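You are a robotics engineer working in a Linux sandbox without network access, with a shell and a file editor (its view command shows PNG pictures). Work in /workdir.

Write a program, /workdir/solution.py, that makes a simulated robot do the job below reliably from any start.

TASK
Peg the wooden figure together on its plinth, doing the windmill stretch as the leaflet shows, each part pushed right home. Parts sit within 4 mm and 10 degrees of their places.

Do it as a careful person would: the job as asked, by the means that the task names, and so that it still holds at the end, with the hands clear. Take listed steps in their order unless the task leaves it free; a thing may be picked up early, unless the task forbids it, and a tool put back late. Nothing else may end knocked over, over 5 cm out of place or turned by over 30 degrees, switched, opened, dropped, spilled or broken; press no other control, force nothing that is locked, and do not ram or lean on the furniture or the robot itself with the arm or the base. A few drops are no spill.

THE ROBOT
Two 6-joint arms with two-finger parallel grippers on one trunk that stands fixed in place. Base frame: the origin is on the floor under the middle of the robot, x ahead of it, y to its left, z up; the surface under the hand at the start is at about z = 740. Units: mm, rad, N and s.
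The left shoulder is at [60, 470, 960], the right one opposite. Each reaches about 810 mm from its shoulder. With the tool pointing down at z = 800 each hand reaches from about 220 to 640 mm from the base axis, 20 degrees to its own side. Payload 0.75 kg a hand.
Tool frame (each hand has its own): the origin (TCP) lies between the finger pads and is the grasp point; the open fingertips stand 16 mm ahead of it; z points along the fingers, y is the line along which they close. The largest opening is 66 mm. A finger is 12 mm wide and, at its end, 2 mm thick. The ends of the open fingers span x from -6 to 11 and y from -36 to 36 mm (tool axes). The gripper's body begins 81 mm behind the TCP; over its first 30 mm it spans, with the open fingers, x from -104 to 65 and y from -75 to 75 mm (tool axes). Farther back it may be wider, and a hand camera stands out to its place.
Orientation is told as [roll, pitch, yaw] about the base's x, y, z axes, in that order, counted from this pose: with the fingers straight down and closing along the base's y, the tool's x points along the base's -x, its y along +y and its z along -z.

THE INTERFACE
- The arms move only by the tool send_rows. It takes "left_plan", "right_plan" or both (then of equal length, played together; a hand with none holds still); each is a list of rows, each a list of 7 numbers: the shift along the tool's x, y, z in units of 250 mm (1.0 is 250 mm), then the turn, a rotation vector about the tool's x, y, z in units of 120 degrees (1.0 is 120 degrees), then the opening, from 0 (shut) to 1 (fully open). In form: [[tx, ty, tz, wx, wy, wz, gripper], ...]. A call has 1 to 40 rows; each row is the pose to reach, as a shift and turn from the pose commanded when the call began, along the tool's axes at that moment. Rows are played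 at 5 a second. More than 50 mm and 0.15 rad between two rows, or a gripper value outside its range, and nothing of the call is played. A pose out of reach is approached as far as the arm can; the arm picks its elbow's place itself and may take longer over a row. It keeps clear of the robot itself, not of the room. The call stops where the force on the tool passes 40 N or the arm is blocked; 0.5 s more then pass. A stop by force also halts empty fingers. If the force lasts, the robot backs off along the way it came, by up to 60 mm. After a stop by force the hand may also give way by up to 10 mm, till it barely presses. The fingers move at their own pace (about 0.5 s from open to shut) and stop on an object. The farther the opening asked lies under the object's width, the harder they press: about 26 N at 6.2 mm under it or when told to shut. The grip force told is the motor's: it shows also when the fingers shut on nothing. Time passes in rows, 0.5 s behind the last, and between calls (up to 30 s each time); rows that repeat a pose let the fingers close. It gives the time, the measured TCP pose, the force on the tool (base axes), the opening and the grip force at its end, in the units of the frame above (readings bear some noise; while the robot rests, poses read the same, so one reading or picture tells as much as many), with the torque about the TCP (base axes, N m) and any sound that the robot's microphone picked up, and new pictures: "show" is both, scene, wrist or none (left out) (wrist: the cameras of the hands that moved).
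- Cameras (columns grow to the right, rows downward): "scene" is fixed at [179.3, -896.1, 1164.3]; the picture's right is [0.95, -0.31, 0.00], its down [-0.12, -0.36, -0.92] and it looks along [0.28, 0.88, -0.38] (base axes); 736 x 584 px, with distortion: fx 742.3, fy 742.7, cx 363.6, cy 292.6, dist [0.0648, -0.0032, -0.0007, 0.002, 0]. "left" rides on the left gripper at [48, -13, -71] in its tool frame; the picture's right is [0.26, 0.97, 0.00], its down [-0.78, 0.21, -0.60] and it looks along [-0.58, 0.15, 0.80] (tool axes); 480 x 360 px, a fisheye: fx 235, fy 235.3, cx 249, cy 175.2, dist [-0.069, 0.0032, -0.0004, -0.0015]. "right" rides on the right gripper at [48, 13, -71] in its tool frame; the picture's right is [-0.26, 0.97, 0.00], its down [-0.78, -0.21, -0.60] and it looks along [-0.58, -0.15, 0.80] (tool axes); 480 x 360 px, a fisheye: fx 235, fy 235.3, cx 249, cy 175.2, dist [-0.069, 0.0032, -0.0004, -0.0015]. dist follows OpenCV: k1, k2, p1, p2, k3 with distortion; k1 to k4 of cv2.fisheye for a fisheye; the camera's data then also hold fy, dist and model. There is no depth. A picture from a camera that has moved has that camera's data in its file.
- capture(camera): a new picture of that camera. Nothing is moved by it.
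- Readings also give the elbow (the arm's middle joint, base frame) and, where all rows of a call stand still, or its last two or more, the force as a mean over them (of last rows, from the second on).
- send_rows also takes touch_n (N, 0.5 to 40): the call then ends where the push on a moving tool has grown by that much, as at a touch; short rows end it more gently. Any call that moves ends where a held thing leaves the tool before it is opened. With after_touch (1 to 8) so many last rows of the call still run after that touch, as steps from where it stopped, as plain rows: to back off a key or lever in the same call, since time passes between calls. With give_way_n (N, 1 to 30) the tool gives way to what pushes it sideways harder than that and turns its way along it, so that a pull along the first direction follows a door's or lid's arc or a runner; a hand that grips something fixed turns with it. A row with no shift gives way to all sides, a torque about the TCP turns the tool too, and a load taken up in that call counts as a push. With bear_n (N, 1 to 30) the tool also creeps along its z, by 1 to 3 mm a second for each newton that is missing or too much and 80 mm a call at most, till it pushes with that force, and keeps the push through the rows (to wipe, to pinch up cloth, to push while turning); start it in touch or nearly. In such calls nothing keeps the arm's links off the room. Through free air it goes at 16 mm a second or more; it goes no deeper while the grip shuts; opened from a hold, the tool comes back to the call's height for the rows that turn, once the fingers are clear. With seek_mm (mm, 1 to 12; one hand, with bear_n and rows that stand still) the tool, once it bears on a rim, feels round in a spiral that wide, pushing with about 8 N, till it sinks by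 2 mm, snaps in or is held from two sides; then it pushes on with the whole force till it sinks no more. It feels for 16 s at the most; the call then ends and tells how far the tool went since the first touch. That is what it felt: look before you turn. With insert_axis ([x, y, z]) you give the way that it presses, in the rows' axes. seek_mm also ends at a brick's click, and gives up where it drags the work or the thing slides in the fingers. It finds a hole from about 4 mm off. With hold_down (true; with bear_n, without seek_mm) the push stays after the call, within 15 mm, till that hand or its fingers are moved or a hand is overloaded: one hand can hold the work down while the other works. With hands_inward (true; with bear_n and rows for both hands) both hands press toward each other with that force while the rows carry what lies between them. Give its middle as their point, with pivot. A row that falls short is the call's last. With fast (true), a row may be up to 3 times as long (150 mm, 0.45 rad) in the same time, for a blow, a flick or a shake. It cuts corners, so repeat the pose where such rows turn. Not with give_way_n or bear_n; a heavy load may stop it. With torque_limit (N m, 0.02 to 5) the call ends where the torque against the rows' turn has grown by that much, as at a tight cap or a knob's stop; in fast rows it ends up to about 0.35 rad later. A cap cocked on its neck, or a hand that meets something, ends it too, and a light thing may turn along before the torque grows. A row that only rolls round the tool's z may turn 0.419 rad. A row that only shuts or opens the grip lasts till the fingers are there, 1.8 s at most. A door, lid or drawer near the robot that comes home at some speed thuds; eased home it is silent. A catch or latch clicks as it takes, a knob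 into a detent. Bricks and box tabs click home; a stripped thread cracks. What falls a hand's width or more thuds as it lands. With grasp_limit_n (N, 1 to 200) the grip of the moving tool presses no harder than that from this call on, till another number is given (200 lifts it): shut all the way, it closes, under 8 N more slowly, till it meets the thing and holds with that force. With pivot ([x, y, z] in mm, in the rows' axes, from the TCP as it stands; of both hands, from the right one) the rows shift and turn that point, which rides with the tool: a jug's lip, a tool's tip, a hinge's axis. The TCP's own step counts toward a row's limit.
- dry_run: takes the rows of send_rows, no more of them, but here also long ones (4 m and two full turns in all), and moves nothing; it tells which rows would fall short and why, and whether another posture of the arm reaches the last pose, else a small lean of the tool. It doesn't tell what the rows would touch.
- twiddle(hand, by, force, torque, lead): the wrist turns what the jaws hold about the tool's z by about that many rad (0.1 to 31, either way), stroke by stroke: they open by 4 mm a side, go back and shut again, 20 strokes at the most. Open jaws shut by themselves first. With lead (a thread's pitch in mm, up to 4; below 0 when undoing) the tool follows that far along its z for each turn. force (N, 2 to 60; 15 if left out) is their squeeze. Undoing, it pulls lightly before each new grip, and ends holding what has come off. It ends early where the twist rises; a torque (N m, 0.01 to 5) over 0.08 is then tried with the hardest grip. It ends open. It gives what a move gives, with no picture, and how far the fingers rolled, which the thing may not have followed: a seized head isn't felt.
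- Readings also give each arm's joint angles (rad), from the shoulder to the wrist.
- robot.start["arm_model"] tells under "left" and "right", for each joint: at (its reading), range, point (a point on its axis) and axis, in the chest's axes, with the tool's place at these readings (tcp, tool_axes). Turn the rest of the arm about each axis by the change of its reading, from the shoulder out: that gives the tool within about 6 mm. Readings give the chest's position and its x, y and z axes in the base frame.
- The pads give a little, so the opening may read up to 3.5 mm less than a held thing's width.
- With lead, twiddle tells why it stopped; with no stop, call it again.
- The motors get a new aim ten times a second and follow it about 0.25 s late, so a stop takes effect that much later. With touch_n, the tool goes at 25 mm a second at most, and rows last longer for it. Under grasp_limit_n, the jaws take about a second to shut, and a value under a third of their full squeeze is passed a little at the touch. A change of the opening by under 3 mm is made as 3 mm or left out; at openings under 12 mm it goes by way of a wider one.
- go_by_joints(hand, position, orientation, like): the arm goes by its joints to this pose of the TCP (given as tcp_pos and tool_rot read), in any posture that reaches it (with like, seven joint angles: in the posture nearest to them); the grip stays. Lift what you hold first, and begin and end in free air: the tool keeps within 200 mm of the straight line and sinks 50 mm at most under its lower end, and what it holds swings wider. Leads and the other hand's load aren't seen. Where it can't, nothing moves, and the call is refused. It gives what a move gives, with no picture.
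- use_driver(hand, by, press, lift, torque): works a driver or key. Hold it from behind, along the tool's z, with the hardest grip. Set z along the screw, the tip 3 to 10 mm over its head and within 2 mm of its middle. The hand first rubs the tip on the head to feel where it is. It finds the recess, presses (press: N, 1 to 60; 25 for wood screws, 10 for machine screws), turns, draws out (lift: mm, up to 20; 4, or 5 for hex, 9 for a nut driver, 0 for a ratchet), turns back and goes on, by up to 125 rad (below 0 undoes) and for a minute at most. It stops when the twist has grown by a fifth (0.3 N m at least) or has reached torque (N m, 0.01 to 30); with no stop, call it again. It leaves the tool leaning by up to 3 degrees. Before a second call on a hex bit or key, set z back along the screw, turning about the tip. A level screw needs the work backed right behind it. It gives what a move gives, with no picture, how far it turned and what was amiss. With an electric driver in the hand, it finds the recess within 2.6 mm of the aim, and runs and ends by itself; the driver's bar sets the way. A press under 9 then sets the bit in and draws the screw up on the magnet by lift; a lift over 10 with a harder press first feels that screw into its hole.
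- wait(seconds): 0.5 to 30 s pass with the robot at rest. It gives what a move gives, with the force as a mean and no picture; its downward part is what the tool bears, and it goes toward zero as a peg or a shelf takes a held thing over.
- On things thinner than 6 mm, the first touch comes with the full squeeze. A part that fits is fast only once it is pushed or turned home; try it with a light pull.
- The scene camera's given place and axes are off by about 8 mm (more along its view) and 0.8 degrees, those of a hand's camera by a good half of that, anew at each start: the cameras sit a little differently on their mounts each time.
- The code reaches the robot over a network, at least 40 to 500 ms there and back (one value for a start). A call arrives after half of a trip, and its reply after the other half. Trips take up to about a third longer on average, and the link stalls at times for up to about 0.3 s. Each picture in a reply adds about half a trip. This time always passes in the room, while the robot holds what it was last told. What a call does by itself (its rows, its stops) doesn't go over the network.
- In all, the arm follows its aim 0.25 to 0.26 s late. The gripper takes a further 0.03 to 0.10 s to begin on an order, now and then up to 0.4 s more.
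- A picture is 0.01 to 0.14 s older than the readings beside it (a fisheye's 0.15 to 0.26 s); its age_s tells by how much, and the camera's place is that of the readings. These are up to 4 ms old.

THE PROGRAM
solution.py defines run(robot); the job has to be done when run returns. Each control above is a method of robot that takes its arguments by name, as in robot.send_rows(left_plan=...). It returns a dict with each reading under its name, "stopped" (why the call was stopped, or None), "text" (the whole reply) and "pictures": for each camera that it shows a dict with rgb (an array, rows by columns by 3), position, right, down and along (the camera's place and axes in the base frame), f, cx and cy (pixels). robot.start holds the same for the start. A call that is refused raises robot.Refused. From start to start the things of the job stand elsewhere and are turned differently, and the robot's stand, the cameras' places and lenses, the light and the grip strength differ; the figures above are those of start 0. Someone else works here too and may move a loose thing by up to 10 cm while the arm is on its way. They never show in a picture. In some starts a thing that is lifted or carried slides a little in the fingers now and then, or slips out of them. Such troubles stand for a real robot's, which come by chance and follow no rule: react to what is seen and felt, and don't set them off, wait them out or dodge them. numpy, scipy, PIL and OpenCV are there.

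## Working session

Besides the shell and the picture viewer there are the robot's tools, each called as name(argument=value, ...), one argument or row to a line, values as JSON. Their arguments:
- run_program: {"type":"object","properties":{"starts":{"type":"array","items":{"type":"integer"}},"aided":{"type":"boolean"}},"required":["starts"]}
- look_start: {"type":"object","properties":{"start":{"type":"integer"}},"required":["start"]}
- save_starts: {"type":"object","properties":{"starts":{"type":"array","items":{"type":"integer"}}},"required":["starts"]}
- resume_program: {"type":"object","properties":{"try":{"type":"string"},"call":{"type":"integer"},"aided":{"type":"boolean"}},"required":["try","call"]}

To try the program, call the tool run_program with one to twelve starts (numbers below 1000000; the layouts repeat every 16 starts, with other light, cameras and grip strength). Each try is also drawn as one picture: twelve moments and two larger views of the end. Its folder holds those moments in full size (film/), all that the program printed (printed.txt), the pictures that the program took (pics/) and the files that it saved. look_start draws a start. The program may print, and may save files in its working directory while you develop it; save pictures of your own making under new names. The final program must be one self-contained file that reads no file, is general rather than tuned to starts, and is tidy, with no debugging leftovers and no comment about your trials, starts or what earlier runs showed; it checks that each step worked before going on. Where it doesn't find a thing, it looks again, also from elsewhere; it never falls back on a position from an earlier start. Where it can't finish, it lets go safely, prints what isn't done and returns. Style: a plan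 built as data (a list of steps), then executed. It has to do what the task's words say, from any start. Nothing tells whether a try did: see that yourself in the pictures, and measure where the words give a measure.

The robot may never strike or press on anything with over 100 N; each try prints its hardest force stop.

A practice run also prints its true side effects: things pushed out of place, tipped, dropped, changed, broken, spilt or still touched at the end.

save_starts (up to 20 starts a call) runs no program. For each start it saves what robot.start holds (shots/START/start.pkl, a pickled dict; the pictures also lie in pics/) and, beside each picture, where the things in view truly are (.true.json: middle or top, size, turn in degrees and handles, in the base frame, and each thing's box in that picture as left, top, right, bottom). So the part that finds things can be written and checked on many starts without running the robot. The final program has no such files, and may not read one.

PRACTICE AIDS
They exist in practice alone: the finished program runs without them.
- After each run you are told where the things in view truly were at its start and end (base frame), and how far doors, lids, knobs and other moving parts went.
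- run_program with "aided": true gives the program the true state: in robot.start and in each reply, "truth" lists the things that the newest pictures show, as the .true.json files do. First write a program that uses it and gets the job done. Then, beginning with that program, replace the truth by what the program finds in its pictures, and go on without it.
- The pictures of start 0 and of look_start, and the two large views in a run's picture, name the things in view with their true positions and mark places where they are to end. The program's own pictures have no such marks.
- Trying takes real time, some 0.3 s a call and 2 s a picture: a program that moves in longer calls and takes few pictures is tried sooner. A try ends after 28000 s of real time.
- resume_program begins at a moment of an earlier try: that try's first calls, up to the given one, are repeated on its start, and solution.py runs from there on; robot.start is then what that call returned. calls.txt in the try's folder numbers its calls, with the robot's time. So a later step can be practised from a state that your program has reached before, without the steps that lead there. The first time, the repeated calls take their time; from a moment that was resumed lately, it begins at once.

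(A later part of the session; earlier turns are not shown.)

```bash
cd /workdir; ls runs/037_start88 runs/037_start88/ov | head -80; head -c 9000 runs/037_start88/notes.txt
```

```text
runs/037_start88:
calls.txt
ck_074.pkl
ck_118.pkl
ck_194.pkl
ck_283.pkl
ck_374.pkl
ck_458.pkl
ck_495.pkl
ck_533.pkl
ck_574.pkl
ck_612.pkl
ck_654.pkl
film
film.png
log.pkl
notes.txt
ov
pics
printed.txt
solution.py
views.pkl

runs/037_start88/ov:
001_0.jpg
002_0.jpg
005_0.jpg
007_0.jpg
009_0.jpg
012_0.jpg
014_0.jpg
017_0.jpg
019_0.jpg
021_0.jpg
023_0.jpg
026_0.jpg
029_0.jpg
031_0.jpg
034_0.jpg
037_0.jpg
040_0.jpg
043_0.jpg
045_0.jpg
047_0.jpg
049_0.jpg
052_0.jpg
055_0.jpg
058_0.jpg
060_0.jpg
063_0.jpg
065_0.jpg
067_0.jpg
070_0.jpg
072_0.jpg
074_0.jpg
075_0.jpg
076_0.jpg
079_0.jpg
081_0.jpg
084_0.jpg
087_0.jpg
089_0.jpg
091_0.jpg
094_0.jpg
096_0.jpg
099_0.jpg
101_0.jpg
104_0.jpg
107_0.jpg
109_0.jpg
112_0.jpg
116_0.jpg
119_0.jpg
120_0.jpg
122_0.jpg
124_0.jpg
127_0.jpg
130_0.jpg
133_0.jpg
135_0.jpg
[1]    look    BAD finger:2/89 finger:5/77
[2]    look    
[2]    look    BAD board:29/649 plinth:75/353
[5]    look    BAD board:75/256
[7]    look    BAD board:32/340 plinth:47/212
[9]    look    BAD board:7/217
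[9]    RECONSIDER 17 [ 2.8 -6.  -5.1  0.3  0.5  0.5] 0.57 165 
[12]    look    BAD board:70/292 plinth:49/215
[14]    look    BAD board:3/272 plinth:19/145
[14]    RECONSIDER 17 [ -3.1 -30.3   6.5  -0.   -3.2  -1.6] 0.39 104 
[17]    look    
[19]    look    BAD board:29/655 plinth:58/344
[19]    find trunk 0.36 7 views [513.2 -27.2 811.5] tilt 163 true [548   0 807] yaw0 tilt0 foot749
[19]    find hip block 0.43 7 views [ 600.  -361.6  769.1] tilt 0 true [ 615 -322  771] yaw6 tilt0 foot749
[19]    find pegged arm 0.59 7 views [336.1  79.6 768.8] tilt 95 true [600  90 821] yaw0 tilt0 foot749
[19]    find wristband arm 0.50 7 views [341.6 106.4 767.2] tilt 97 true [ 610 -430  813] yaw0 tilt0 foot749
[19]    find thigh 0.40 7 views [ 363.5 -602.3  762.7] tilt 107 true [ 425 -412  789] yaw237 tilt0 foot749
[19]    find thigh 0.38 7 views [ 363.2 -599.5  765.7] tilt 108 true [ 425 -412  789] yaw237 tilt0 foot749
[19]    find shin 0.87 7 views [332.   61.5 784.7] tilt 32 true [353 108 787] yaw44 tilt0 foot749
[19]    find shin 0.79 7 views [330.4  62.2 786.4] tilt 6 true [353 108 787] yaw44 tilt0 foot749
[19]    find head 0.52 7 views [361.9 174.2 755.7] tilt 115 true [ 524 -298  780] yaw16 tilt0 foot749
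[19]    find shoe 0.38 7 views [ 733.4 -516.2  764.6] tilt 113 true [ 443 -335  766] yaw132 tilt0 foot749
[19]    find shoe 0.39 7 views [ 756.2 -472.7  763.7] tilt 113 true [ 443 -335  766] yaw132 tilt0 foot749
[19]    find trunk 0.46 7 views [520.6 -44.8 806.7] tilt 2 true [548   0 807] yaw0 tilt0 foot749
[21]    look    
[21]    find trunk 0.38 8 views [521.2 -45.6 810.8] tilt 169 true [548   0 807] yaw0 tilt0 foot749
[23]    look    BAD board:47/180
[23]    RECONSIDER 17 [-1.  -4.2  4.   0.3  0.3  0.2] 0.42 316 
[23]    find trunk 0.32 9 views [519.3 -44.9 805.2] tilt 0 true [548   0 807] yaw0 tilt0 foot749
[26]    look    BAD board:9/239
[26]    RECONSIDER 17 [-9.5 -1.4 -0.3  0.9 -0.6 -2.5] 0.77 198 
[26]    find trunk 0.33 10 views [518.9 -34.9 810.5] tilt 163 true [548   0 807] yaw0 tilt0 foot749
[29]    look    BAD plinth:9/36
[29]    find trunk 0.32 11 views [521.9 -30.5 810.9] tilt 165 true [548   0 807] yaw0 tilt0 foot749
[31]    look    BAD plinth:62/275
[31]    RECONSIDER 17 [-0.3  2.1 -1.1  0.6 -0.1  0.1] 0.50 270 
[31]    find trunk 0.44 12 views [540.  -29.5 800.7] tilt 5 true [548   0 807] yaw0 tilt0 foot749
[34]    look    BAD plinth:0/81
[34]    find trunk 0.34 13 views [530.9 -46.5 812.3] tilt 170 true [548   0 807] yaw0 tilt0 foot749
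[37]    look    
[37]    find trunk 0.40 14 views [530.2 -46.9 812.8] tilt 170 true [548   0 807] yaw0 tilt0 foot749
[40]    look    BAD plinth:4/134
[40]    RECONSIDER 17 [ 2.1 -9.9  3.7  1.7 -0.2 -0.1] 0.37 136 
[40]    find trunk 0.58 14 views [534.2 -44.9 804.5] tilt 0 true [548   0 807] yaw0 tilt0 foot749
[40]    find hip block 0.63 14 views [ 599.6 -361.2  768.4] tilt 0 true [ 615 -322  771] yaw6 tilt0 foot749
[43]    look    
[43]    RECONSIDER 17 [-3.1 -0.5  2.3 -0.  -0.   1. ] 0.69 194 
[43]    find hip block 0.68 14 views [ 598.2 -361.   768.3] tilt 0 true [ 615 -322  771] yaw6 tilt0 foot749
[45]    look    BAD board:33/182
[45]    find hip block 0.80 14 views [ 599.  -359.3  766.8] tilt 18 true [ 615 -322  771] yaw6 tilt0 foot749
[47]    look    
[47]    find hip block 0.81 14 views [ 598.9 -359.2  764.8] tilt 4 true [ 615 -322  771] yaw6 tilt0 foot749
[49]    look    
[49]    find hip block 0.74 14 views [ 599.2 -358.4  767. ] tilt 22 true [ 615 -322  771] yaw6 tilt0 foot749
[52]    look    BAD board:46/298
[52]    RECONSIDER 17 [-5.5 -6.5 -9.9 -0.4 -0.7  0.9] 0.50 165 
[52]    find hip block 0.74 14 views [ 595.  -357.   769.3] tilt 0 true [ 615 -322  771] yaw6 tilt0 foot749
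[55]    look    
[55]    find hip block 0.96 14 views [ 595.  -356.8  769.3] tilt 0 true [ 615 -322  771] yaw6 tilt0 foot749
[55]    find pegged arm 1.04 14 views [587.5  54.1 819.3] tilt 0 true [600  90 821] yaw0 tilt0 foot749
[58]    look    
[58]    find pegged arm 1.16 14 views [587.2  54.5 819.1] tilt 0 true [600  90 821] yaw0 tilt0 foot749
[58]    find wristband arm 1.20 14 views [ 591.5 -464.6  810.7] tilt 0 true [ 610 -430  813] yaw0 tilt0 foot749
[58]    find thigh 0.80 14 views [447.3  79.2 787.2] tilt 0 true [462 113 789] yaw-66 tilt0 foot749
[60]    look    BAD board:74/271
[60]    find thigh 0.49 14 views [227.3 206.6 775.1] tilt 46 true [462 113 789] yaw-66 tilt0 foot749
[63]    look    
[63]    find thigh 0.52 14 views [225.5 189.7 774.5] tilt 44 true [462 113 789] yaw-66 tilt0 foot749
[65]    look    
[65]    find thigh 1.12 14 views [ 406.7 -446.4  787.2] tilt 0 true [ 425 -412  789] yaw237 tilt0 foot749
[67]    look    
[67]    find thigh 1.15 14 views [ 406.7 -446.5  787.2] tilt 0 true [ 425 -412  789] yaw237 tilt0 foot749
[67]    find thigh 0.76 14 views [447.4  80.7 787.1] tilt 0 true [462 113 789] yaw-66 tilt0 foot749
[70]    look    BAD plinth:1/37
[70]    find thigh 0.95 14 views [450.1  82.4 791.2] tilt 0 true [462 113 789] yaw-66 tilt0 foot749
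[72]    look    
[72]    find thigh 1.00 14 views [450.8  80.3 787.8] tilt 0 true [462 113 789] yaw-66 tilt0 foot749
[72]    find shin 1.51 14 views [ 342.6 -377.1  785.7] tilt 0 true [ 361 -343  787] yaw21 tilt0 foot749
[72]    find shin 1.09 14 views [342.   78.2 785.7] tilt 0 true [353 108 787] yaw44 tilt0 foot749
[74]    look    
[74]    find shin 1.25 14 views [342.1  78.  785.9] tilt 0 true [353 108 787] yaw44 tilt0 foot749
[74]    find head 1.39 14 views [ 504.4 -333.1  778.4] tilt 0 true [ 524 -298  780] yaw16 tilt0 foot749
[74]    find shoe 1.50 14 views [ 424.  -369.7  764.9] tilt 0 true [ 443 -335  766] yaw132 tilt0 foot749
[74]    find shoe 1.46 14 views [ 309.2 -448.6  764.8] tilt 0 true [ 328 -414  766] yaw200 tilt0 foot749
[75]    look    BAD board:24/524 plinth:70/327 hip bl:12/91 wristb:0/87 thigh:5/74 thigh:3/39 shin:7/51 head:1/55 shoe:5/62 shoe:6/97
[76]    look    BAD board:23/521 plinth:69/328 hip bl:10/89 wristb:0/87 thigh:5/75 thigh:3/40 shin:6/54 head:0/55 shoe:4/59 shoe:5/100
[76]    find trunk 0.49 1 views [564.2  51.9 783.3] tilt 92 true [548   0 807] yaw0 tilt0 foot749
[76]    find hip block 0.48 1 views [ 462.  -587.1  762. ] tilt 92 true [ 615 -322  771] yaw6 tilt0 foot749
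[76]    find wristband arm 1.18 1 views [ 599.6 -407.8  811.2] tilt 13 true [ 610 -430  813] yaw0 tilt0 foot749
[76]    find thigh 0.24 1 views [ 445.9 -570.8  758.2] tilt 91 true [ 425 -412  789] yaw237 tilt0 foot749
[76]    find thigh 0.18 1 views [ 453.4 -580.2  759.4] tilt 95 true [ 425 -412  789] yaw237 tilt0 foot749
[76]    find shin 0.97 1 views [ 360.6 -331.8  787.1] tilt 22 true [ 361 -343  787] yaw21 tilt0 foot749
[76]    find head 0.35 1 views [ 239.9 -479.4  768.5] tilt 156 true [ 524 -298  780] yaw16 tilt0 foot749
[76]    find shoe 0.52 1 views [575.   34.1 762.9] tilt 105 true [ 443 -335  766] yaw132 tilt0 foot749
[76]    find shoe 0.51 1 views [576.   40.3 762. ] tilt 103 true [ 443 -335  766] yaw132 tilt0 foot749
[76]    find trunk 0.50 1 views [526.2 -11.  803.8] tilt 17 true [548   0 807] yaw0 tilt0 foot749
[79]    look    BAD wristb:2/45
[79]    find trunk 0.41 2 views [565.9  48.4 780.2] tilt 70 true [548   0 807] yaw0 tilt0 foot749
[81]    look    BAD wristb:0/40
[81]    find trunk 0.33 3 views [539.5   2.5 803.9] tilt 169 true [548   0 807] yaw0 tilt0 foot749
[84]    look    BAD board:24/230 wristb:0/38
[84]    find trunk 0.70 4 views [535.2 -33.6 806. ] tilt 0 true [548   0 807] yaw0 tilt0 foot749
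[87]    look    
[87]    RECONSIDER 17 [-4.1  1.4 -0.4 -0.1 -0.4 -0.7] 0.93 122 
[87]    find trunk 0.92 5 views [534.4 -35.4 805.9] tilt 0 true [548   0 807] yaw0 tilt0 foot749
[89]    look    BAD wristb:2/49
[89]    find trunk 1.05 6 views [534.  -35.6 806. ] tilt 0 true [548   0 807] yaw0 tilt0 foot749
[89]    find hip block 0.88 6 views [ 594.9 -358.7  770.1] tilt 0 true [ 615 -322  771] yaw6 tilt0 foot749
[91]    look    BAD wristb:0/74
[91]    find hip block 1.02 7 views [ 596.3 -359.4  770. ] tilt 0 true [ 615 -322  771] yaw6 tilt0 foot749
[91]    find thigh 0.95 7 views [448.9  79.5 787.9] tilt 0 true [462 113 789] yaw-66 tilt0 foot749
[94]    look    BAD wristb:0/33
[94]    find thigh 0.91 8 views [449.2  79.3 788. ] tilt 0 true [462 113 789] yaw-66 tilt0 foot749
[96]    look    
[96]    find thigh 0.89 9 views [449.7  78.9 788.1] tilt 0 true [462 113 789] yaw-66 tilt0 foot749
[96]    find thigh 0.45 9 views [ 448.6 -590.2  756.1] tilt 91 true [ 425 -412  789] yaw237 tilt0 foot749
[99]    look    BAD wristb:1/39
[99]    find thigh 0.42 10 views [ 446.8 -590.2  756.6] tilt 93 true [ 425 -412  789] yaw237 tilt0 foot749
[101]    look    
[101]    find thigh 0.37 11 views [ 446.6 -591.   756.7] tilt 85 true [ 425 -412  789] yaw237 tilt0 foot749
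[104]    look    
[104]    find thigh 0.41 12 views [ 449.6 -5
```

```bash
cd /workdir; cat dev/cam.py dev/find.py
```

```text
from geom import *

# ---------------------------------------------------------------- pictures

# Log brightness, red against blue and greenness of each material, counted from the kit board's green.
TINT_AXES = np.array([[1 / 3, 1 / 3, 1 / 3], [1, 0, -1], [-0.5, 1, -0.5]], np.float32)
TINTS = {
    GREEN: ((-0.05, 0.00, 0.000), (0.30, 0.06, 0.030)),
    WHITE: ((0.45, 0.08, -0.110), (0.25, 0.06, 0.028)),
    WOOD: ((0.05, 0.60, -0.030), (0.35, 0.17, 0.035)),
    BLACK: ((-0.90, 0.03, -0.110), (0.38, 0.07, 0.028)),
    BLUE: ((-0.05, -0.72, -0.080), (0.35, 0.19, 0.035)),
    NAVY: ((-0.60, -0.44, -0.200), (0.38, 0.15, 0.035)),
    BROWN: ((-0.50, 0.52, -0.110), (0.35, 0.15, 0.040)),
    HAIR: ((-0.68, 0.30, -0.150), (0.33, 0.09, 0.030)),
}
# What each material may pass for in shadow or in bright light.
AKIN = np.eye(len(TINTS), dtype=np.float32)
for pair, share in {(WOOD, BROWN): 0.9, (WOOD, HAIR): 0.4, (BROWN, WOOD): 0.8, (BROWN, HAIR): 0.8, (HAIR, BROWN): 0.7,
                    (HAIR, BLACK): 0.4, (BLACK, HAIR): 0.5, (NAVY, BLUE): 0.8, (NAVY, BLACK): 0.2, (BLUE, NAVY): 0.8}.items():
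    AKIN[pair] = share


def sample(image, pixels):
    pixels = pixels.astype(np.float32)
    return cv2.remap(image, pixels[..., 0], pixels[..., 1], cv2.INTER_LINEAR, borderMode=cv2.BORDER_REPLICATE)


def told_pose(picture):
    u, _, vt = np.linalg.svd(np.column_stack([picture[k] for k in ('right', 'down', 'along')]))
    return frame(picture['position'], u @ vt)


class View:
    """A picture with its lens and the camera's frame (x right, y down, z along)."""

    STEP = [0.2, 0.4, 0.4, 0, -0.4, -0.4, -0.2]

    def __init__(self, picture, camera, green=None):
        self.camera, self.pose = camera, camera.pose
        self.smooth = cv2.GaussianBlur(np.asarray(picture['rgb'], np.float32), (0, 0), 0.7)
        self.fisheye = picture.get('model') == 'fisheye'
        self.focal = np.array([picture['f'], picture.get('fy', picture['f'])], float)
        self.middle = np.array([picture['cx'], picture['cy']], float)
        self.dist = np.r_[picture.get('dist', []), np.zeros(5)]
        height, width = self.smooth.shape[:2]
        self.clear = np.zeros((height, width), np.uint8)
        self.clear[3:-3, 3:-3] = 1
        if self.fisheye:
            y, x = np.ogrid[:height, :width]
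            self.clear[np.hypot(x - self.middle[0], y - self.middle[1]) > 0.96 * self.focal[0]] = 0
        self._classify(green)

    def _classify(self, green):
        tint = np.log(self.smooth + 10) @ TINT_AXES.T
        self.green = green
        if green is None:
            pool, self.green = tint[::2, ::2][self.clear[::2, ::2] > 0], np.array([4.5, 0.08, 0.125])
            for width in (0.3, 0.15, 0.1):
                near = (np.abs(pool - self.green) < (0.8, width, 0.05)).all(1)
                if near.sum() > 400:
                    self.green = np.median(pool[near], 0)
        tint -= self.green.astype(np.float32)
        odds = np.empty((len(TINTS), *tint.shape[:2]), np.float32)
        for colour, (mean, deviation) in TINTS.items():
            far = np.square((tint - np.float32(mean)) / np.float32(deviation)).sum(-1)
            odds[colour] = (1 + far / 6) ** -4.5 * (3e-4 / np.prod(deviation)) ** 0.5
        odds *= 255 / (odds.sum(0) + 3e-4)
        self._chance = np.rint(odds, out=odds).astype(np.uint8)

    def chance(self, rows=slice(None), columns=slice(None)):
        """How likely these pixels are to show each of the materials."""
        return self._chance[:, rows, columns] / np.float32(255)

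    def lens(self, p):
        x, y, z = p[..., 0], p[..., 1], p[..., 2]
        k = self.dist
        if self.fisheye:
            r = np.maximum(np.hypot(x, y), 1e-9)
            t = np.minimum(np.arctan2(r, z), 1.6)
            s = t * t
            scale = t * (1 + s * (k[0] + s * (k[1] + s * (k[2] + s * k[3])))) / r
            u, v = x * scale, y * scale
        else:
            z = np.maximum(z, 1e-3)
            x, y = np.clip(x / z, -1.5, 1.5), np.clip(y / z, -1.5, 1.5)
            s = x * x + y * y
            scale = 1 + s * (k[0] + s * (k[1] + s * k[4]))
            u = x * scale + 2 * k[2] * x * y + k[3] * (s + 2 * x * x)
            v = y * scale + k[2] * (s + 2 * y * y) + 2 * k[3] * x * y
        return np.stack([u, v], -1) * self.focal + self.middle

    def project(self, points):
        return self.lens((points - self.pose[:3, 3]) @ self.pose[:3, :3])

    def rays(self, pixels):
        K = np.array([[self.focal[0], 0, self.middle[0]], [0, self.focal[1], self.middle[1]], [0, 0, 1]])
        pixels = np.asarray(pixels, float).reshape(-1, 1, 2)
        if self.fisheye:
            flat = cv2.fisheye.undistortPoints(pixels, K, self.dist[:4])
        else:
            flat = cv2.undistortPoints(pixels, K, self.dist[:5])
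        return unit(np.c_[flat[:, 0], np.ones(len(flat))]) @ self.pose[:3, :3].T

    def cells(self, pixels):
        """Row and column of the pixels; those outside the picture fall on its masked border."""
        height, width = self.clear.shape
        return (np.clip(np.rint(pixels[..., 1]), 0, height - 1).astype(int),
                np.clip(np.rint(pixels[..., 0]), 0, width - 1).astype(int))

    def shows(self, pixels):
        return self.clear[self.cells(pixels)] > 0

    def covers(self, thing):
        """Whether the thing may lie within the picture's cone."""
        way = thing.middle - self.pose[:3, 3]
        far = np.linalg.norm(way)
        if far < thing.shape.radius:
            return True
        return np.arccos(way @ self.pose[:3, 2] / far) - np.arcsin(thing.shape.radius / far) < 1.0

    def mask(self, points, margin):
        """Takes the hull of these points' images out of the picture."""
        hull = cv2.convexHull(np.rint(self.project(points)).astype(np.int32))
        cv2.fillConvexPoly(self.clear, hull, 0)
        cv2.polylines(self.clear, [hull], True, 0, 2 * margin + 1)

    def mask_balls(self, balls):
        for centre, radius in zip((balls[:, :3] - self.pose[:3, 3]) @ self.pose[:3, :3], balls[:, 3]):
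            far = np.linalg.norm(centre)
            if centre[2] > 0.3 * far > 0.3 * radius:
                size = 1.15 * self.focal[0] * np.arcsin(radius / far) + 2
                cv2.circle(self.clear, tuple(np.rint(self.lens(centre)).astype(int).tolist()), int(size), 0, -1)

    def slope(self, points, normals):
        """How far the points' images move along their normals for each millimetre that they move."""
        moved = self.project(points[:, None] + np.r_[np.zeros((1, 3)), np.eye(3) * 0.01])
        return np.einsum('nij,nj->ni', moved[:, 1:] - moved[:, :1], normals) * 100

    def find_edges(self, pixels, normals, behind, beyond, reach):
        """Looks along each normal for the change from one colour to the other; gives offsets and their worth."""
        steps = np.arange(-reach - 4, reach + 5)
        line = pixels[:, None] + normals[:, None] * steps[:, None]
        rows, columns = self.cells(line)
        clear = self.clear[rows, columns].astype(np.float32)
        change, plain, each = 0, self.chance(rows, columns), np.arange(len(pixels))
        for chance in (plain, np.tensordot(AKIN, plain, 1)):
            own = chance[behind, each]
            own = np.where((beyond >= 0)[:, None], (own - chance[beyond, each]) * 0.65, own)
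            change = np.maximum(change, ndimage.correlate1d(own, self.STEP, axis=1))
        ground = plain[GREEN] * ((beyond < 0) & (behind != GREEN))[:, None]
        change = np.maximum(change, ndimage.correlate1d(-ground, self.STEP, axis=1))
        change *= ndimage.minimum_filter1d(clear, 7, axis=1)
        best = 4 + np.argmax((change * np.exp(-0.7 * (steps / (reach + 1)) ** 2))[:, 4:-4], 1)
        worth = change[each, best]
        offset = steps[best].astype(float)
        fine = np.arange(-3, 3.1, 0.5)
        for _ in range(3):
            strip = sample(self.smooth, pixels[:, None] + normals[:, None] * (offset[:, None] + fine)[..., None])
            step = strip[:, 10] - strip[:, 2]
            rise = np.maximum(np.einsum('nkc,nc->nk', strip[:, 2:] - strip[:, :-2], step), 0) ** 2
            rise *= np.exp(-0.5 * (fine[1:-1] / 1.8) ** 2)
            offset += np.clip(1.3 * (rise @ fine[1:-1]) / (rise.sum(1) + 1e-6), -1, 1)
        worth = np.clip((worth - 0.15) * 2, 0, 1) * np.clip((np.linalg.norm(step, axis=1) - 5) / 20, 0, 1)
        return offset, worth * (np.abs(offset - steps[best]) < 2.2)


def unhidden(view, points, blockers):
    """Which of the points the view has in plain sight."""
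    eye = view.pose[:3, 3]
    seen = np.flatnonzero(view.shows(view.project(points)))
    for blocker in blockers:
        ray, middle = points[seen] - eye, blocker.middle - eye
        along = np.clip(ray @ middle / np.square(ray).sum(1), 0, 1)
        near = np.flatnonzero(np.square(ray * along[:, None] - middle).sum(1) < blocker.shape.radius ** 2)
        if len(near):
            seen = np.delete(seen, near[blocker.hides(points[seen[near]], eye)])
    return seen


class Trace:
    """Where a picture shows the edges of a thing, searched as far from their place as the covariance allows."""

    FLAWS = np.diag(np.square([0.15, 0.15, 0.15, 0.002, 0.002, 0.002]))

    def __init__(self, view, thing, blockers, covariance, reach):
        self.view, self.thing = view, thing
        eye, pose = view.pose[:3, 3], thing.pose
        index, across, behind, beyond = thing.shape.outline(carry(inverse(pose), eye))
        points, across = carry(pose, thing.shape.points[index]), across @ pose[:3, :3].T
        pixels = view.project(points)
        keep = unhidden(view, points, blockers)
        past = points[keep] + unit(points[keep] + 1.5 * across[keep] - eye) * 2 * thing.shape.radius + 1.5 * across[keep]
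        keep = keep[(behind[keep] != thing.shape.lofts[0].colours[0]) | (beyond[keep] >= 0) | ~thing.hides(past, eye)]
        keep = keep[np.unique(np.floor(pixels[keep] / 3) @ (1, 4096) + 0.1 * behind[keep], return_index=True)[1]]
        points, across, pixels = points[keep], across[keep], pixels[keep]
        along = view.project(points + 0.1 * np.cross(across, unit(eye - points))) - pixels
        normals = unit(along[:, ::-1] * (1, -1))
        self.normals = normals * np.sign(((view.project(points + 0.1 * across) - pixels) * normals).sum(1))[:, None]
        slope = view.slope(points, self.normals)
        self.leeway = np.hypot(1.2, 0.4 * np.linalg.norm(slope, axis=1))
        self.slopes = np.c_[slope, np.cross(points - pose[:3, 3], slope)]
        self.points, self.found, self.worth, self.reach = thing.shape.points[index[keep]], pixels, np.zeros(0), 0
        if len(keep):
            scatter = np.sqrt(np.abs(((self.slopes @ covariance) * self.slopes).sum(1)))
            self.reach = int(np.clip(2.5 * np.percentile(scatter, 80), 3, reach))
            offset, self.worth = view.find_edges(pixels, self.normals, behind[keep], beyond[keep], self.reach)
            self.found = pixels + self.normals * offset[:, None]

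    def misses(self):
        return ((self.view.project(carry(self.thing.pose, self.points)) - self.found) * self.normals).sum(1)

    def matches(self):
        """How many of the edge points were found where they should be."""
        return int(((np.abs(self.misses()) < self.leeway) & (self.worth > 0.2)).sum())

    def evidence(self, sharpness):
        """Weight matrix and gradient of the misses against a nudge of the thing, allowing for blur and model flaws."""
        miss = self.misses()
        weight = self.worth / (1 + (miss / np.maximum(0.7 * self.leeway, sharpness * self.reach)) ** 2) ** 2 / (1 + self.reach ** 2 / 4)
        weighted = self.slopes * weight[:, None]
        swell, softness = weighted.sum(0), weight.sum() + 0.4 ** -2
        information = weighted.T @ self.slopes - np.outer(swell, swell) / softness
        gradient = weighted.T @ miss - swell * (weight @ miss) / softness
        damping = np.linalg.inv(np.eye(6) + information @ self.FLAWS)
        return damping @ information, damping @ gradient
from holds import *

# ---------------------------------------------------------------- finding the board

BOARD_TOP = 749


def guess_board(views):
    """The rough frame of the kit board: a green oblong with the plinth's black mat on it, and how well it fits."""
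    cell, height = 6, 18
    x, y = np.meshgrid(np.arange(-50, 1050, cell), np.arange(-800, 800, cell), indexing='ij')
    maps = []
    for colour, z in ((GREEN, 0), (BLACK, height)):
        points = np.dstack([x, y, np.full(x.shape, BOARD_TOP + z)])
        cells = [(view, view.cells(view.project(points))) for view in views]
        votes = sum((2 * view.chance(*at)[colour] - 1) * view.clear[at] for view, at in cells)
        maps.append((votes / np.maximum(1, sum(view.clear[at] for view, at in cells)) ** 0.5).astype(np.float32))
    offsets = np.dstack(np.meshgrid(*[np.arange(-68, 69) * cell] * 2, indexing='ij'))
    best = -np.inf, None
    for yaw in np.radians(np.arange(-180, 180, 5)):
        local = offsets @ rot_z(yaw)[:2, :2]
        beyond = (np.abs(local - BOARD_MIDDLE) - BOARD_HALF).max(-1)
        mat, plinth = (np.abs(local) < (85, 65)).all(-1), (np.abs(local) < (100, 80)).all(-1)
        green = np.where(beyond < 0, 1 - 2.0 * plinth, -0.5 * (beyond < 45))
        fit = (cv2.filter2D(maps[0], -1, green, borderType=cv2.BORDER_CONSTANT)
               + cv2.filter2D(maps[1], -1, 2.0 * mat, borderType=cv2.BORDER_CONSTANT)) / (np.abs(green).sum() + 2 * mat.sum())
        at = np.unravel_index(np.argmax(fit), fit.shape)
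        if fit[at] > best[0]:
            best = fit[at], frame([x[at], y[at], BOARD_TOP], rot_z(yaw))
    return best


# ---------------------------------------------------------------- finding the parts

STANDING = doubt([2.5, 2.5, 0.3], [0.004, 0.004, 0.08])
# How surely a part must have been seen: from afar, after one closer look, and after two.
SURE = (1.15, 1.0, 0.85)
SPECKS = {kind: SHAPES[kind].specks(64) for kind in HOLDS}
PAINTS = {kind: [colour for colour in TINTS if (colours == colour).mean() > 0.2] for kind, (_, _, colours) in SPECKS.items()}


class Clues:
    """How much each pixel of some views speaks for a part of each colour, in percent, given the things that are known."""

    def __init__(self, world, views, known):
        self.views, self.maps = views, []
        for view in views:
            chance = view.chance()
            akin = np.tensordot(AKIN, chance, 1)
            gain, free = 2 * akin - 1, view.clear.astype(np.float32)
            for thing in known:
                if thing is world.board or not view.covers(thing):
                    continue
                inside = np.zeros_like(view.clear)
                hull = cv2.convexHull(np.rint(view.project(carry(thing.pose, SKINS[thing.kind]))).astype(np.int32))
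                cv2.fillConvexPoly(inside, hull, 1)
                inside = cv2.dilate(inside, np.ones((3, 3))) > 0
                if thing is world.plinth:
                    own = chance[:, inside][[BLACK, BROWN, HAIR]].sum(0)
                    gain[:, inside] = np.where(gain[:, inside] > 0, gain[:, inside] * (1 - own), gain[:, inside])
                else:
                    free[inside] *= np.clip(1 - 1.3 * akin[:, inside][PAINTS[thing.kind] + [WOOD]].max(0), 0, 1)
            free *= 100
            gain *= free
            self.maps.append((np.rint(gain, out=gain).astype(np.int8), np.rint(free).astype(np.int8)))

    def hint(self, kind, points):
        """How much the views agree that these points lie inside such a part."""
        votes = 0
        for view, (gain, _) in zip(self.views, self.maps):
            votes = votes + gain[PAINTS[kind]].max(0)[view.cells(view.project(points))] / 100
        return votes

    def fit(self, kind, poses):
        """For each pose, up to 1: how well the part's colours fill its outline and end there."""
        points, normals, colours = SPECKS[kind]
        points, normals = carry(poses, points), normals @ np.swapaxes(poses[:, :3, :3], 1, 2)
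        total, seen = 0, 0.4
        for view, (gain, free) in zip(self.views, self.maps):
            eye = view.pose[:3, 3]
            pixel = np.linalg.norm(points[:, :1] - eye, axis=-1) / view.focal[0]
            facing = (unit(eye - points) * normals).sum(-1)
            share = np.where(facing > -0.1, 0.4 + facing, 0)
            share /= share.sum(1, keepdims=True)
            rim = np.maximum(0, 0.4 - np.abs(facing))
            inner = view.cells(view.project(points - normals * (0.5 + pixel)[..., None]))
            outer = view.cells(view.project(points + normals * (2 + 1.5 * pixel)[..., None]))
            spill = (rim * np.maximum(gain[(colours, *outer)], 0)).sum(1) / (rim.sum(1) + 0.1)
            weight = np.minimum(1, 1.2 / pixel[:, 0]) / 100
            total = total + weight * ((share * gain[(colours, *inner)]).sum(1) - 0.8 * spill)
            seen = seen + weight * (share * free[inner]).sum(1)
        return total / seen


def grounded(kind, places):
    """The places, in the board's frame, raised or lowered till the part touches the table, the board or the plinth."""
    points = carry(places, SPECKS[kind][0])
    on_board = (np.abs(points[..., :2] - BOARD_MIDDLE) < BOARD_HALF).all(-1)
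    on_plinth = (np.abs(points[..., :2]) < (88, 68)).all(-1)
    ground = np.where(on_plinth, 18, np.where(on_board, 0, -BOARD_THICKNESS))
    return shifted(places, (ground - points[..., 2]).max(1)[:, None] * UP)


def jostled(kind, poses, mm, rad, rng):
    """The poses, shifted and turned at random about the part's middle."""
    middles = carry(poses, SHAPES[kind].centre)
    R = Rotation.from_rotvec(rng.normal(size=middles.shape) * rad).as_matrix() @ poses[:, :3, :3]
    return frame(middles + rng.normal(size=middles.shape) * mm - R @ SHAPES[kind].centre, R)


def distinct(kind, poses, fits, count, apart):
    """Indices of the best poses, no two of them alike."""
    marks = carry(poses, [(0, 0, 0), (0, 0, 50), (0, 0, 0) if kind in ROUND else (40, 0, 0)]).reshape(len(poses), -1)
    chosen, fits = [], fits.copy()
    while len(chosen) < count and np.isfinite(fits.max()):
        chosen.append(np.argmax(fits))
        fits[np.linalg.norm(marks - marks[chosen[-1]], axis=1) < apart] = -np.inf
    return chosen


def guess_places(world, clues, kind):
    """A few likely poses of such a part, standing or lying anywhere on or beside the board."""
    rng, shape, count = world.rng, SHAPES[kind], 3000
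    postures = np.array([np.eye(3)] * 5 + [RESTS[kind][:3, :3], rot_x(np.pi)]
                        + [rot(angle) for rot in (rot_x, rot_y) for angle in (-np.pi / 2, np.pi / 2)])
    heights = np.array([-((shape.points - shape.centre) @ R[2]).min() for R in postures])
    spots = np.dstack(np.meshgrid(np.arange(-230, 310, 6), np.arange(-450, 451, 6), 0)) + heights[:, None, None, None] * UP
    points = carry(world.board.pose, spots.reshape(-1, 3))
    hints = np.where(points[:, 0] > STAND_FRONT + 30, clues.hint(kind, points), 0).reshape(spots.shape[:-1])
    odds = np.maximum(hints, 0.01).astype(float) ** 3
    odds /= ndimage.gaussian_filter(odds.mean(0), 5) ** 0.6 + 0.01
    picked = np.unravel_index(rng.choice(odds.size, count, p=odds.ravel() / odds.sum()), odds.shape)
    R = rot_z(rng.uniform(0, 2 * np.pi, count)) @ postures[picked[0]]
    places = grounded(kind, frame(spots[picked] - R @ shape.centre, R))
    for keep, size in ((40, 1), (24, 0.7), (14, 0.5), (8, 0.35), (6, 0.25), (4, 0.15), (3, 0)):
        places = places[distinct(kind, places, clues.fit(kind, world.board.pose @ places), keep, 25)]
        if size:
            many = np.repeat(places, 500 // len(places), 0)
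            rad = size * np.where(rng.random((len(many), 1)) < 0.5, (0, 0, 0.5), (0.3, 0.3, 0.3))
            places = np.concatenate([places, grounded(kind, jostled(kind, many, 6 * size, rad, rng))])
    return world.board.pose @ places


def trace_alone(views, kind, pose, deviations, known, reach=8):
    """Fits one part to the edges in views whose cameras are settled; gives its pose and the share of edges found."""
    belief, views = Belief(), [copy.copy(view) for view in views]
    for view in views:
        view.camera = Thing(belief, 'camera', view.pose, doubt(0.3, 0.001))
    part = Thing(belief, kind, pose, deviations)
    traces = belief.absorb(views, [part], [*known, part], reach)
    return part.pose, sum(trace.matches() for trace in traces) / (sum(len(trace.points) for trace in traces) + 15)


def refit(world, views, part, near):
    """Seeks a part close to these poses, and, if held, swung about the fingertips; gives its pose and its share of edges."""
    known = [thing for thing in world.things if thing is not part]
    clues, poses = Clues(world, views, known), np.array(near)
    for size in (1, 0.6, 0.4, 0.25, 0.15):
        many = np.repeat(poses, 600 // len(poses), 0)
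        poses = np.concatenate([poses, jostled(part.kind, many, 6 * size, 0.2 * size, world.rng)])
        poses = poses[distinct(part.kind, poses, clues.fit(part.kind, poses), 5, 6)]
    guesses = [*near, *poses]
    if isinstance(part.carrier, Arm):
        swung = part.carrier.pose @ frame(TIP, rot_y(np.arange(-2, 2, 0.05))) @ frame(-TIP) @ part.place
        guesses.extend(swung[distinct(part.kind, swung, clues.fit(part.kind, swung), 6, 8)])
    return max([trace_alone(views, part.kind, guess, doubt(2.5, 0.06), known, 16) for guess in guesses], key=lambda found: found[1])


def find_part(world, views, kind, known):
    """The best pose for one more such part, how surely it was seen, and how far that pose may be off."""
    clues, found = Clues(world, views, known), []
    for guess in guess_places(world, clues, kind):
        pose, edges = trace_alone(views, kind, guess, doubt(3, 0.1), known)
        deviations, place = doubt(3, 0.08), inverse(world.board.pose) @ pose
        if place[2, 2] > 0.97 and abs(place[2, 3]) < 6:
            upright = frame(place[:3, 3] * (1, 1, 0), rot_z(np.arctan2(place[1, 0], place[0, 0])))
            standing_pose, standing_edges = trace_alone(views, kind, world.board.pose @ upright, STANDING, known)
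            if standing_edges > 0.9 * edges:
                pose, edges, deviations = standing_pose, standing_edges, STANDING
        found.append((edges + clues.fit(kind, pose[None])[0], pose, deviations))
    return max(found, key=lambda each: each[0])


# ---------------------------------------------------------------- looking about


def park(world, arm):
    """Takes the arm aside, to where it hides least of the board from the scene camera."""
    if arm.parked is None:
        spots = np.array([(x, arm.side * y, z) for x, y in ((290, 470), (280, 560), (240, 630), (280, 380)) for z in (1040, 1130)])
        postures = arm.joints_for(frame(spots, DOWN))
        centres, radii = arm.balls(postures, FULL_OPENING)
        eye = world.cameras['scene'].pose[:3, 3]
        targets = [(x, y, z) for x in (-100, 25, 150) for y in (-250, -100, 0, 100, 250) for z in (20, 20 + 200 * (y == 0))]
        rays, centres = unit(carry(world.board.pose, targets) - eye), centres[:, radii > 0] - eye
        hidden = (np.linalg.norm(np.cross(centres[:, :, None], rays), axis=-1) < radii[radii > 0, None]).any(1).sum(1)
        arm.parked = postures[np.argmin(hidden + 0.3 * np.arange(len(spots)) + 99 * (joint_margin(postures) < 0))]
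    if way_length(arm.q, arm.parked) > 40:
        travel(world, arm, arm.parked)


def vantage(world, arm, target, earlier, far):
    """A posture from which the hand's camera sees the target from about this far, and from a new side."""
    heading, tilt, reach = (a.ravel() for a in np.meshgrid(np.radians(np.arange(0, 360, 15)), np.radians([15, 28, 40, 50]),
                                                            np.array([0.85, 1, 1.2]) * far))
    ways = (rot_z(heading) @ rot_y(-tilt)) @ -UP
    R = rot_z(heading) @ rot_y(0.3 - tilt) @ DOWN
    eyes = target - ways * reach[:, None]
    postures = arm.joints_for(frame(eyes - R @ arm.camera.place[:3, 3], R))
    novelty = np.full(len(ways), 0.7)
    for eye in earlier:
        novelty = np.minimum(novelty, np.linalg.norm(ways - unit(target - eye), axis=1))
    costs = (way_length(arm.q, postures) / 4000 + np.abs(reach / far - 1) / 2 + np.abs(tilt - 0.6) / 3
             + np.abs(postures[:, [3, 5]]).sum(1) / 12 - novelty)
    usable = np.flatnonzero(joint_margin(postures) > 0.05)
    for i in usable[np.argsort(costs[usable])]:
        if room_of(world, arm, postures[i:i + 1])[0] >= ROOMY:
            return postures[i]
    return None


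def look_over(world, arm, targets, far=360, earlier=()):
    """Views of each of these places from the hand's camera; the belief is corrected by what they show."""
    views = []
    arm.opening_asked = FULL_OPENING
    for target in targets:
        posture = vantage(world, arm, target, [view.pose[:3, 3] for view in [*earlier, *views]], far)
        if posture is not None:
            travel(world, arm, posture)
            views += world.look(arm.hand, enough=0.8)
    return views


def look_at(world, target, far, earlier):
    """A view of the place from the nearer hand, and from another side than the earlier views."""
    arm = min(world.arms.values(), key=lambda each: np.linalg.norm(each.shoulder - target))
    park(world, world.other(arm))
    return look_over(world, arm, [target], far, earlier)


def locate(world, kind, views, sweeps):
    """Adds one more part of this kind to the world; looks closer at what may be one, and then at the sweeps."""
    sweeps, visited = list(sweeps), []
    while True:
        sure, pose, deviations = find_part(world, views, kind, standing(world))
        middle = carry(pose, SHAPES[kind].centre)
        visits = sum(np.linalg.norm(middle - place) < 50 for place in visited)
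        if sure > SURE[min(visits, 2)]:
            return world.add(kind, world.board, pose, deviations)
        if sure > 0.6 and visits < 2 and len(visited) < 6:
            visited.append(middle)
            target, far = middle, 240
        elif sweeps:
            target, far = carry(world.board.pose, sweeps.pop(0)), 320
        else:
            return None
        views[:] = views[-13:] + look_at(world, target, far, views)


SWEEPS = [(x, y, 20) for x in (-110, 130) for y in (-230, 0, 230)] + [(0, -380, 10), (0, 380, 10)]
# The parts of the kit, the large ones first, so that none is taken for a smaller one.
STOCK = ['trunk', 'hip block', 'pegged arm', 'wristband arm', 'thigh', 'thigh', 'shin', 'shin', 'head', 'shoe', 'shoe']


def missing(world):
    kinds = list(STOCK)
    for thing in world.things[2:]:
        kinds.remove(thing.kind)
    return kinds


def take_stock(world, views, near=None):
    """Finds the parts whose places are not known, looking near this point of the board first."""
    sweeps = SWEEPS if near is None else sorted(SWEEPS, key=lambda sweep: np.linalg.norm(sweep - near))
    for kind in missing(world):
        sure, pose, deviations = find_part(world, views, kind, standing(world))
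        if sure > SURE[0]:
            world.add(kind, world.board, pose, deviations)
    for kind in missing(world):
        locate(world, kind, views, sweeps)


def find_board(world):
    """Finds the board and the plinth; where the first pictures do not show them, from other places."""
    pictures = world.robot.start['pictures']
    for y in (250, 450, 120, None):
        views = [world.view(name, pictures.get(name)) for name in world.cameras]
        fit, pose = guess_board(views)
        if fit > 0.25:
            world.board = world.add('board', None, pose, doubt([18, 18, 3], [1e-4, 1e-4, 0.05]))
            world.plinth = world.add('plinth', world.board, pose, doubt([2, 2, 0.1], [1e-4, 1e-4, 0.02]))
            return world.absorb(views[-1:])
        if y is None:
            raise Trouble('the kit board is not to be seen')
        for arm in world.arms.values():
            world.glide(arm, frame([290, arm.side * y, 1080], DOWN), 30)
        pictures = {}


def follow_plinth(world):
    """Finds the plinth anew if the last look missed it; tells whether it, or the whole board, has been moved."""
    def missed():
        share, count = world.seen(world.plinth)
        return share < 0.35 and count > 40

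    views = world.look('scene') if missed() else None
    return missed() and any(world.reconsider(views, thing.slots, doubt([40, 40, 0], [0, 0, 0.15]))
                            for thing in (world.plinth, world.board))


def survey(world):
    """Looks the board over with every camera and finds the parts."""
    if world.board is None:
        for arm in world.arms.values():
            world.find_fingers(arm)
        find_board(world)
    views = []
    for arm in world.arms.values():
        park(world, world.other(arm))
        views += look_over(world, arm, carry(world.board.pose, [(x, arm.side * y, 20) for x, y in ((-30, 0), (-40, 190), (50, 190))]))
    park(world, arm)
    views += world.look('scene')
    for name, camera in world.cameras.items():
        world.greens[name] = np.median([view.green for view in views if view.camera is camera], 0)
    take_stock(world, views)
```

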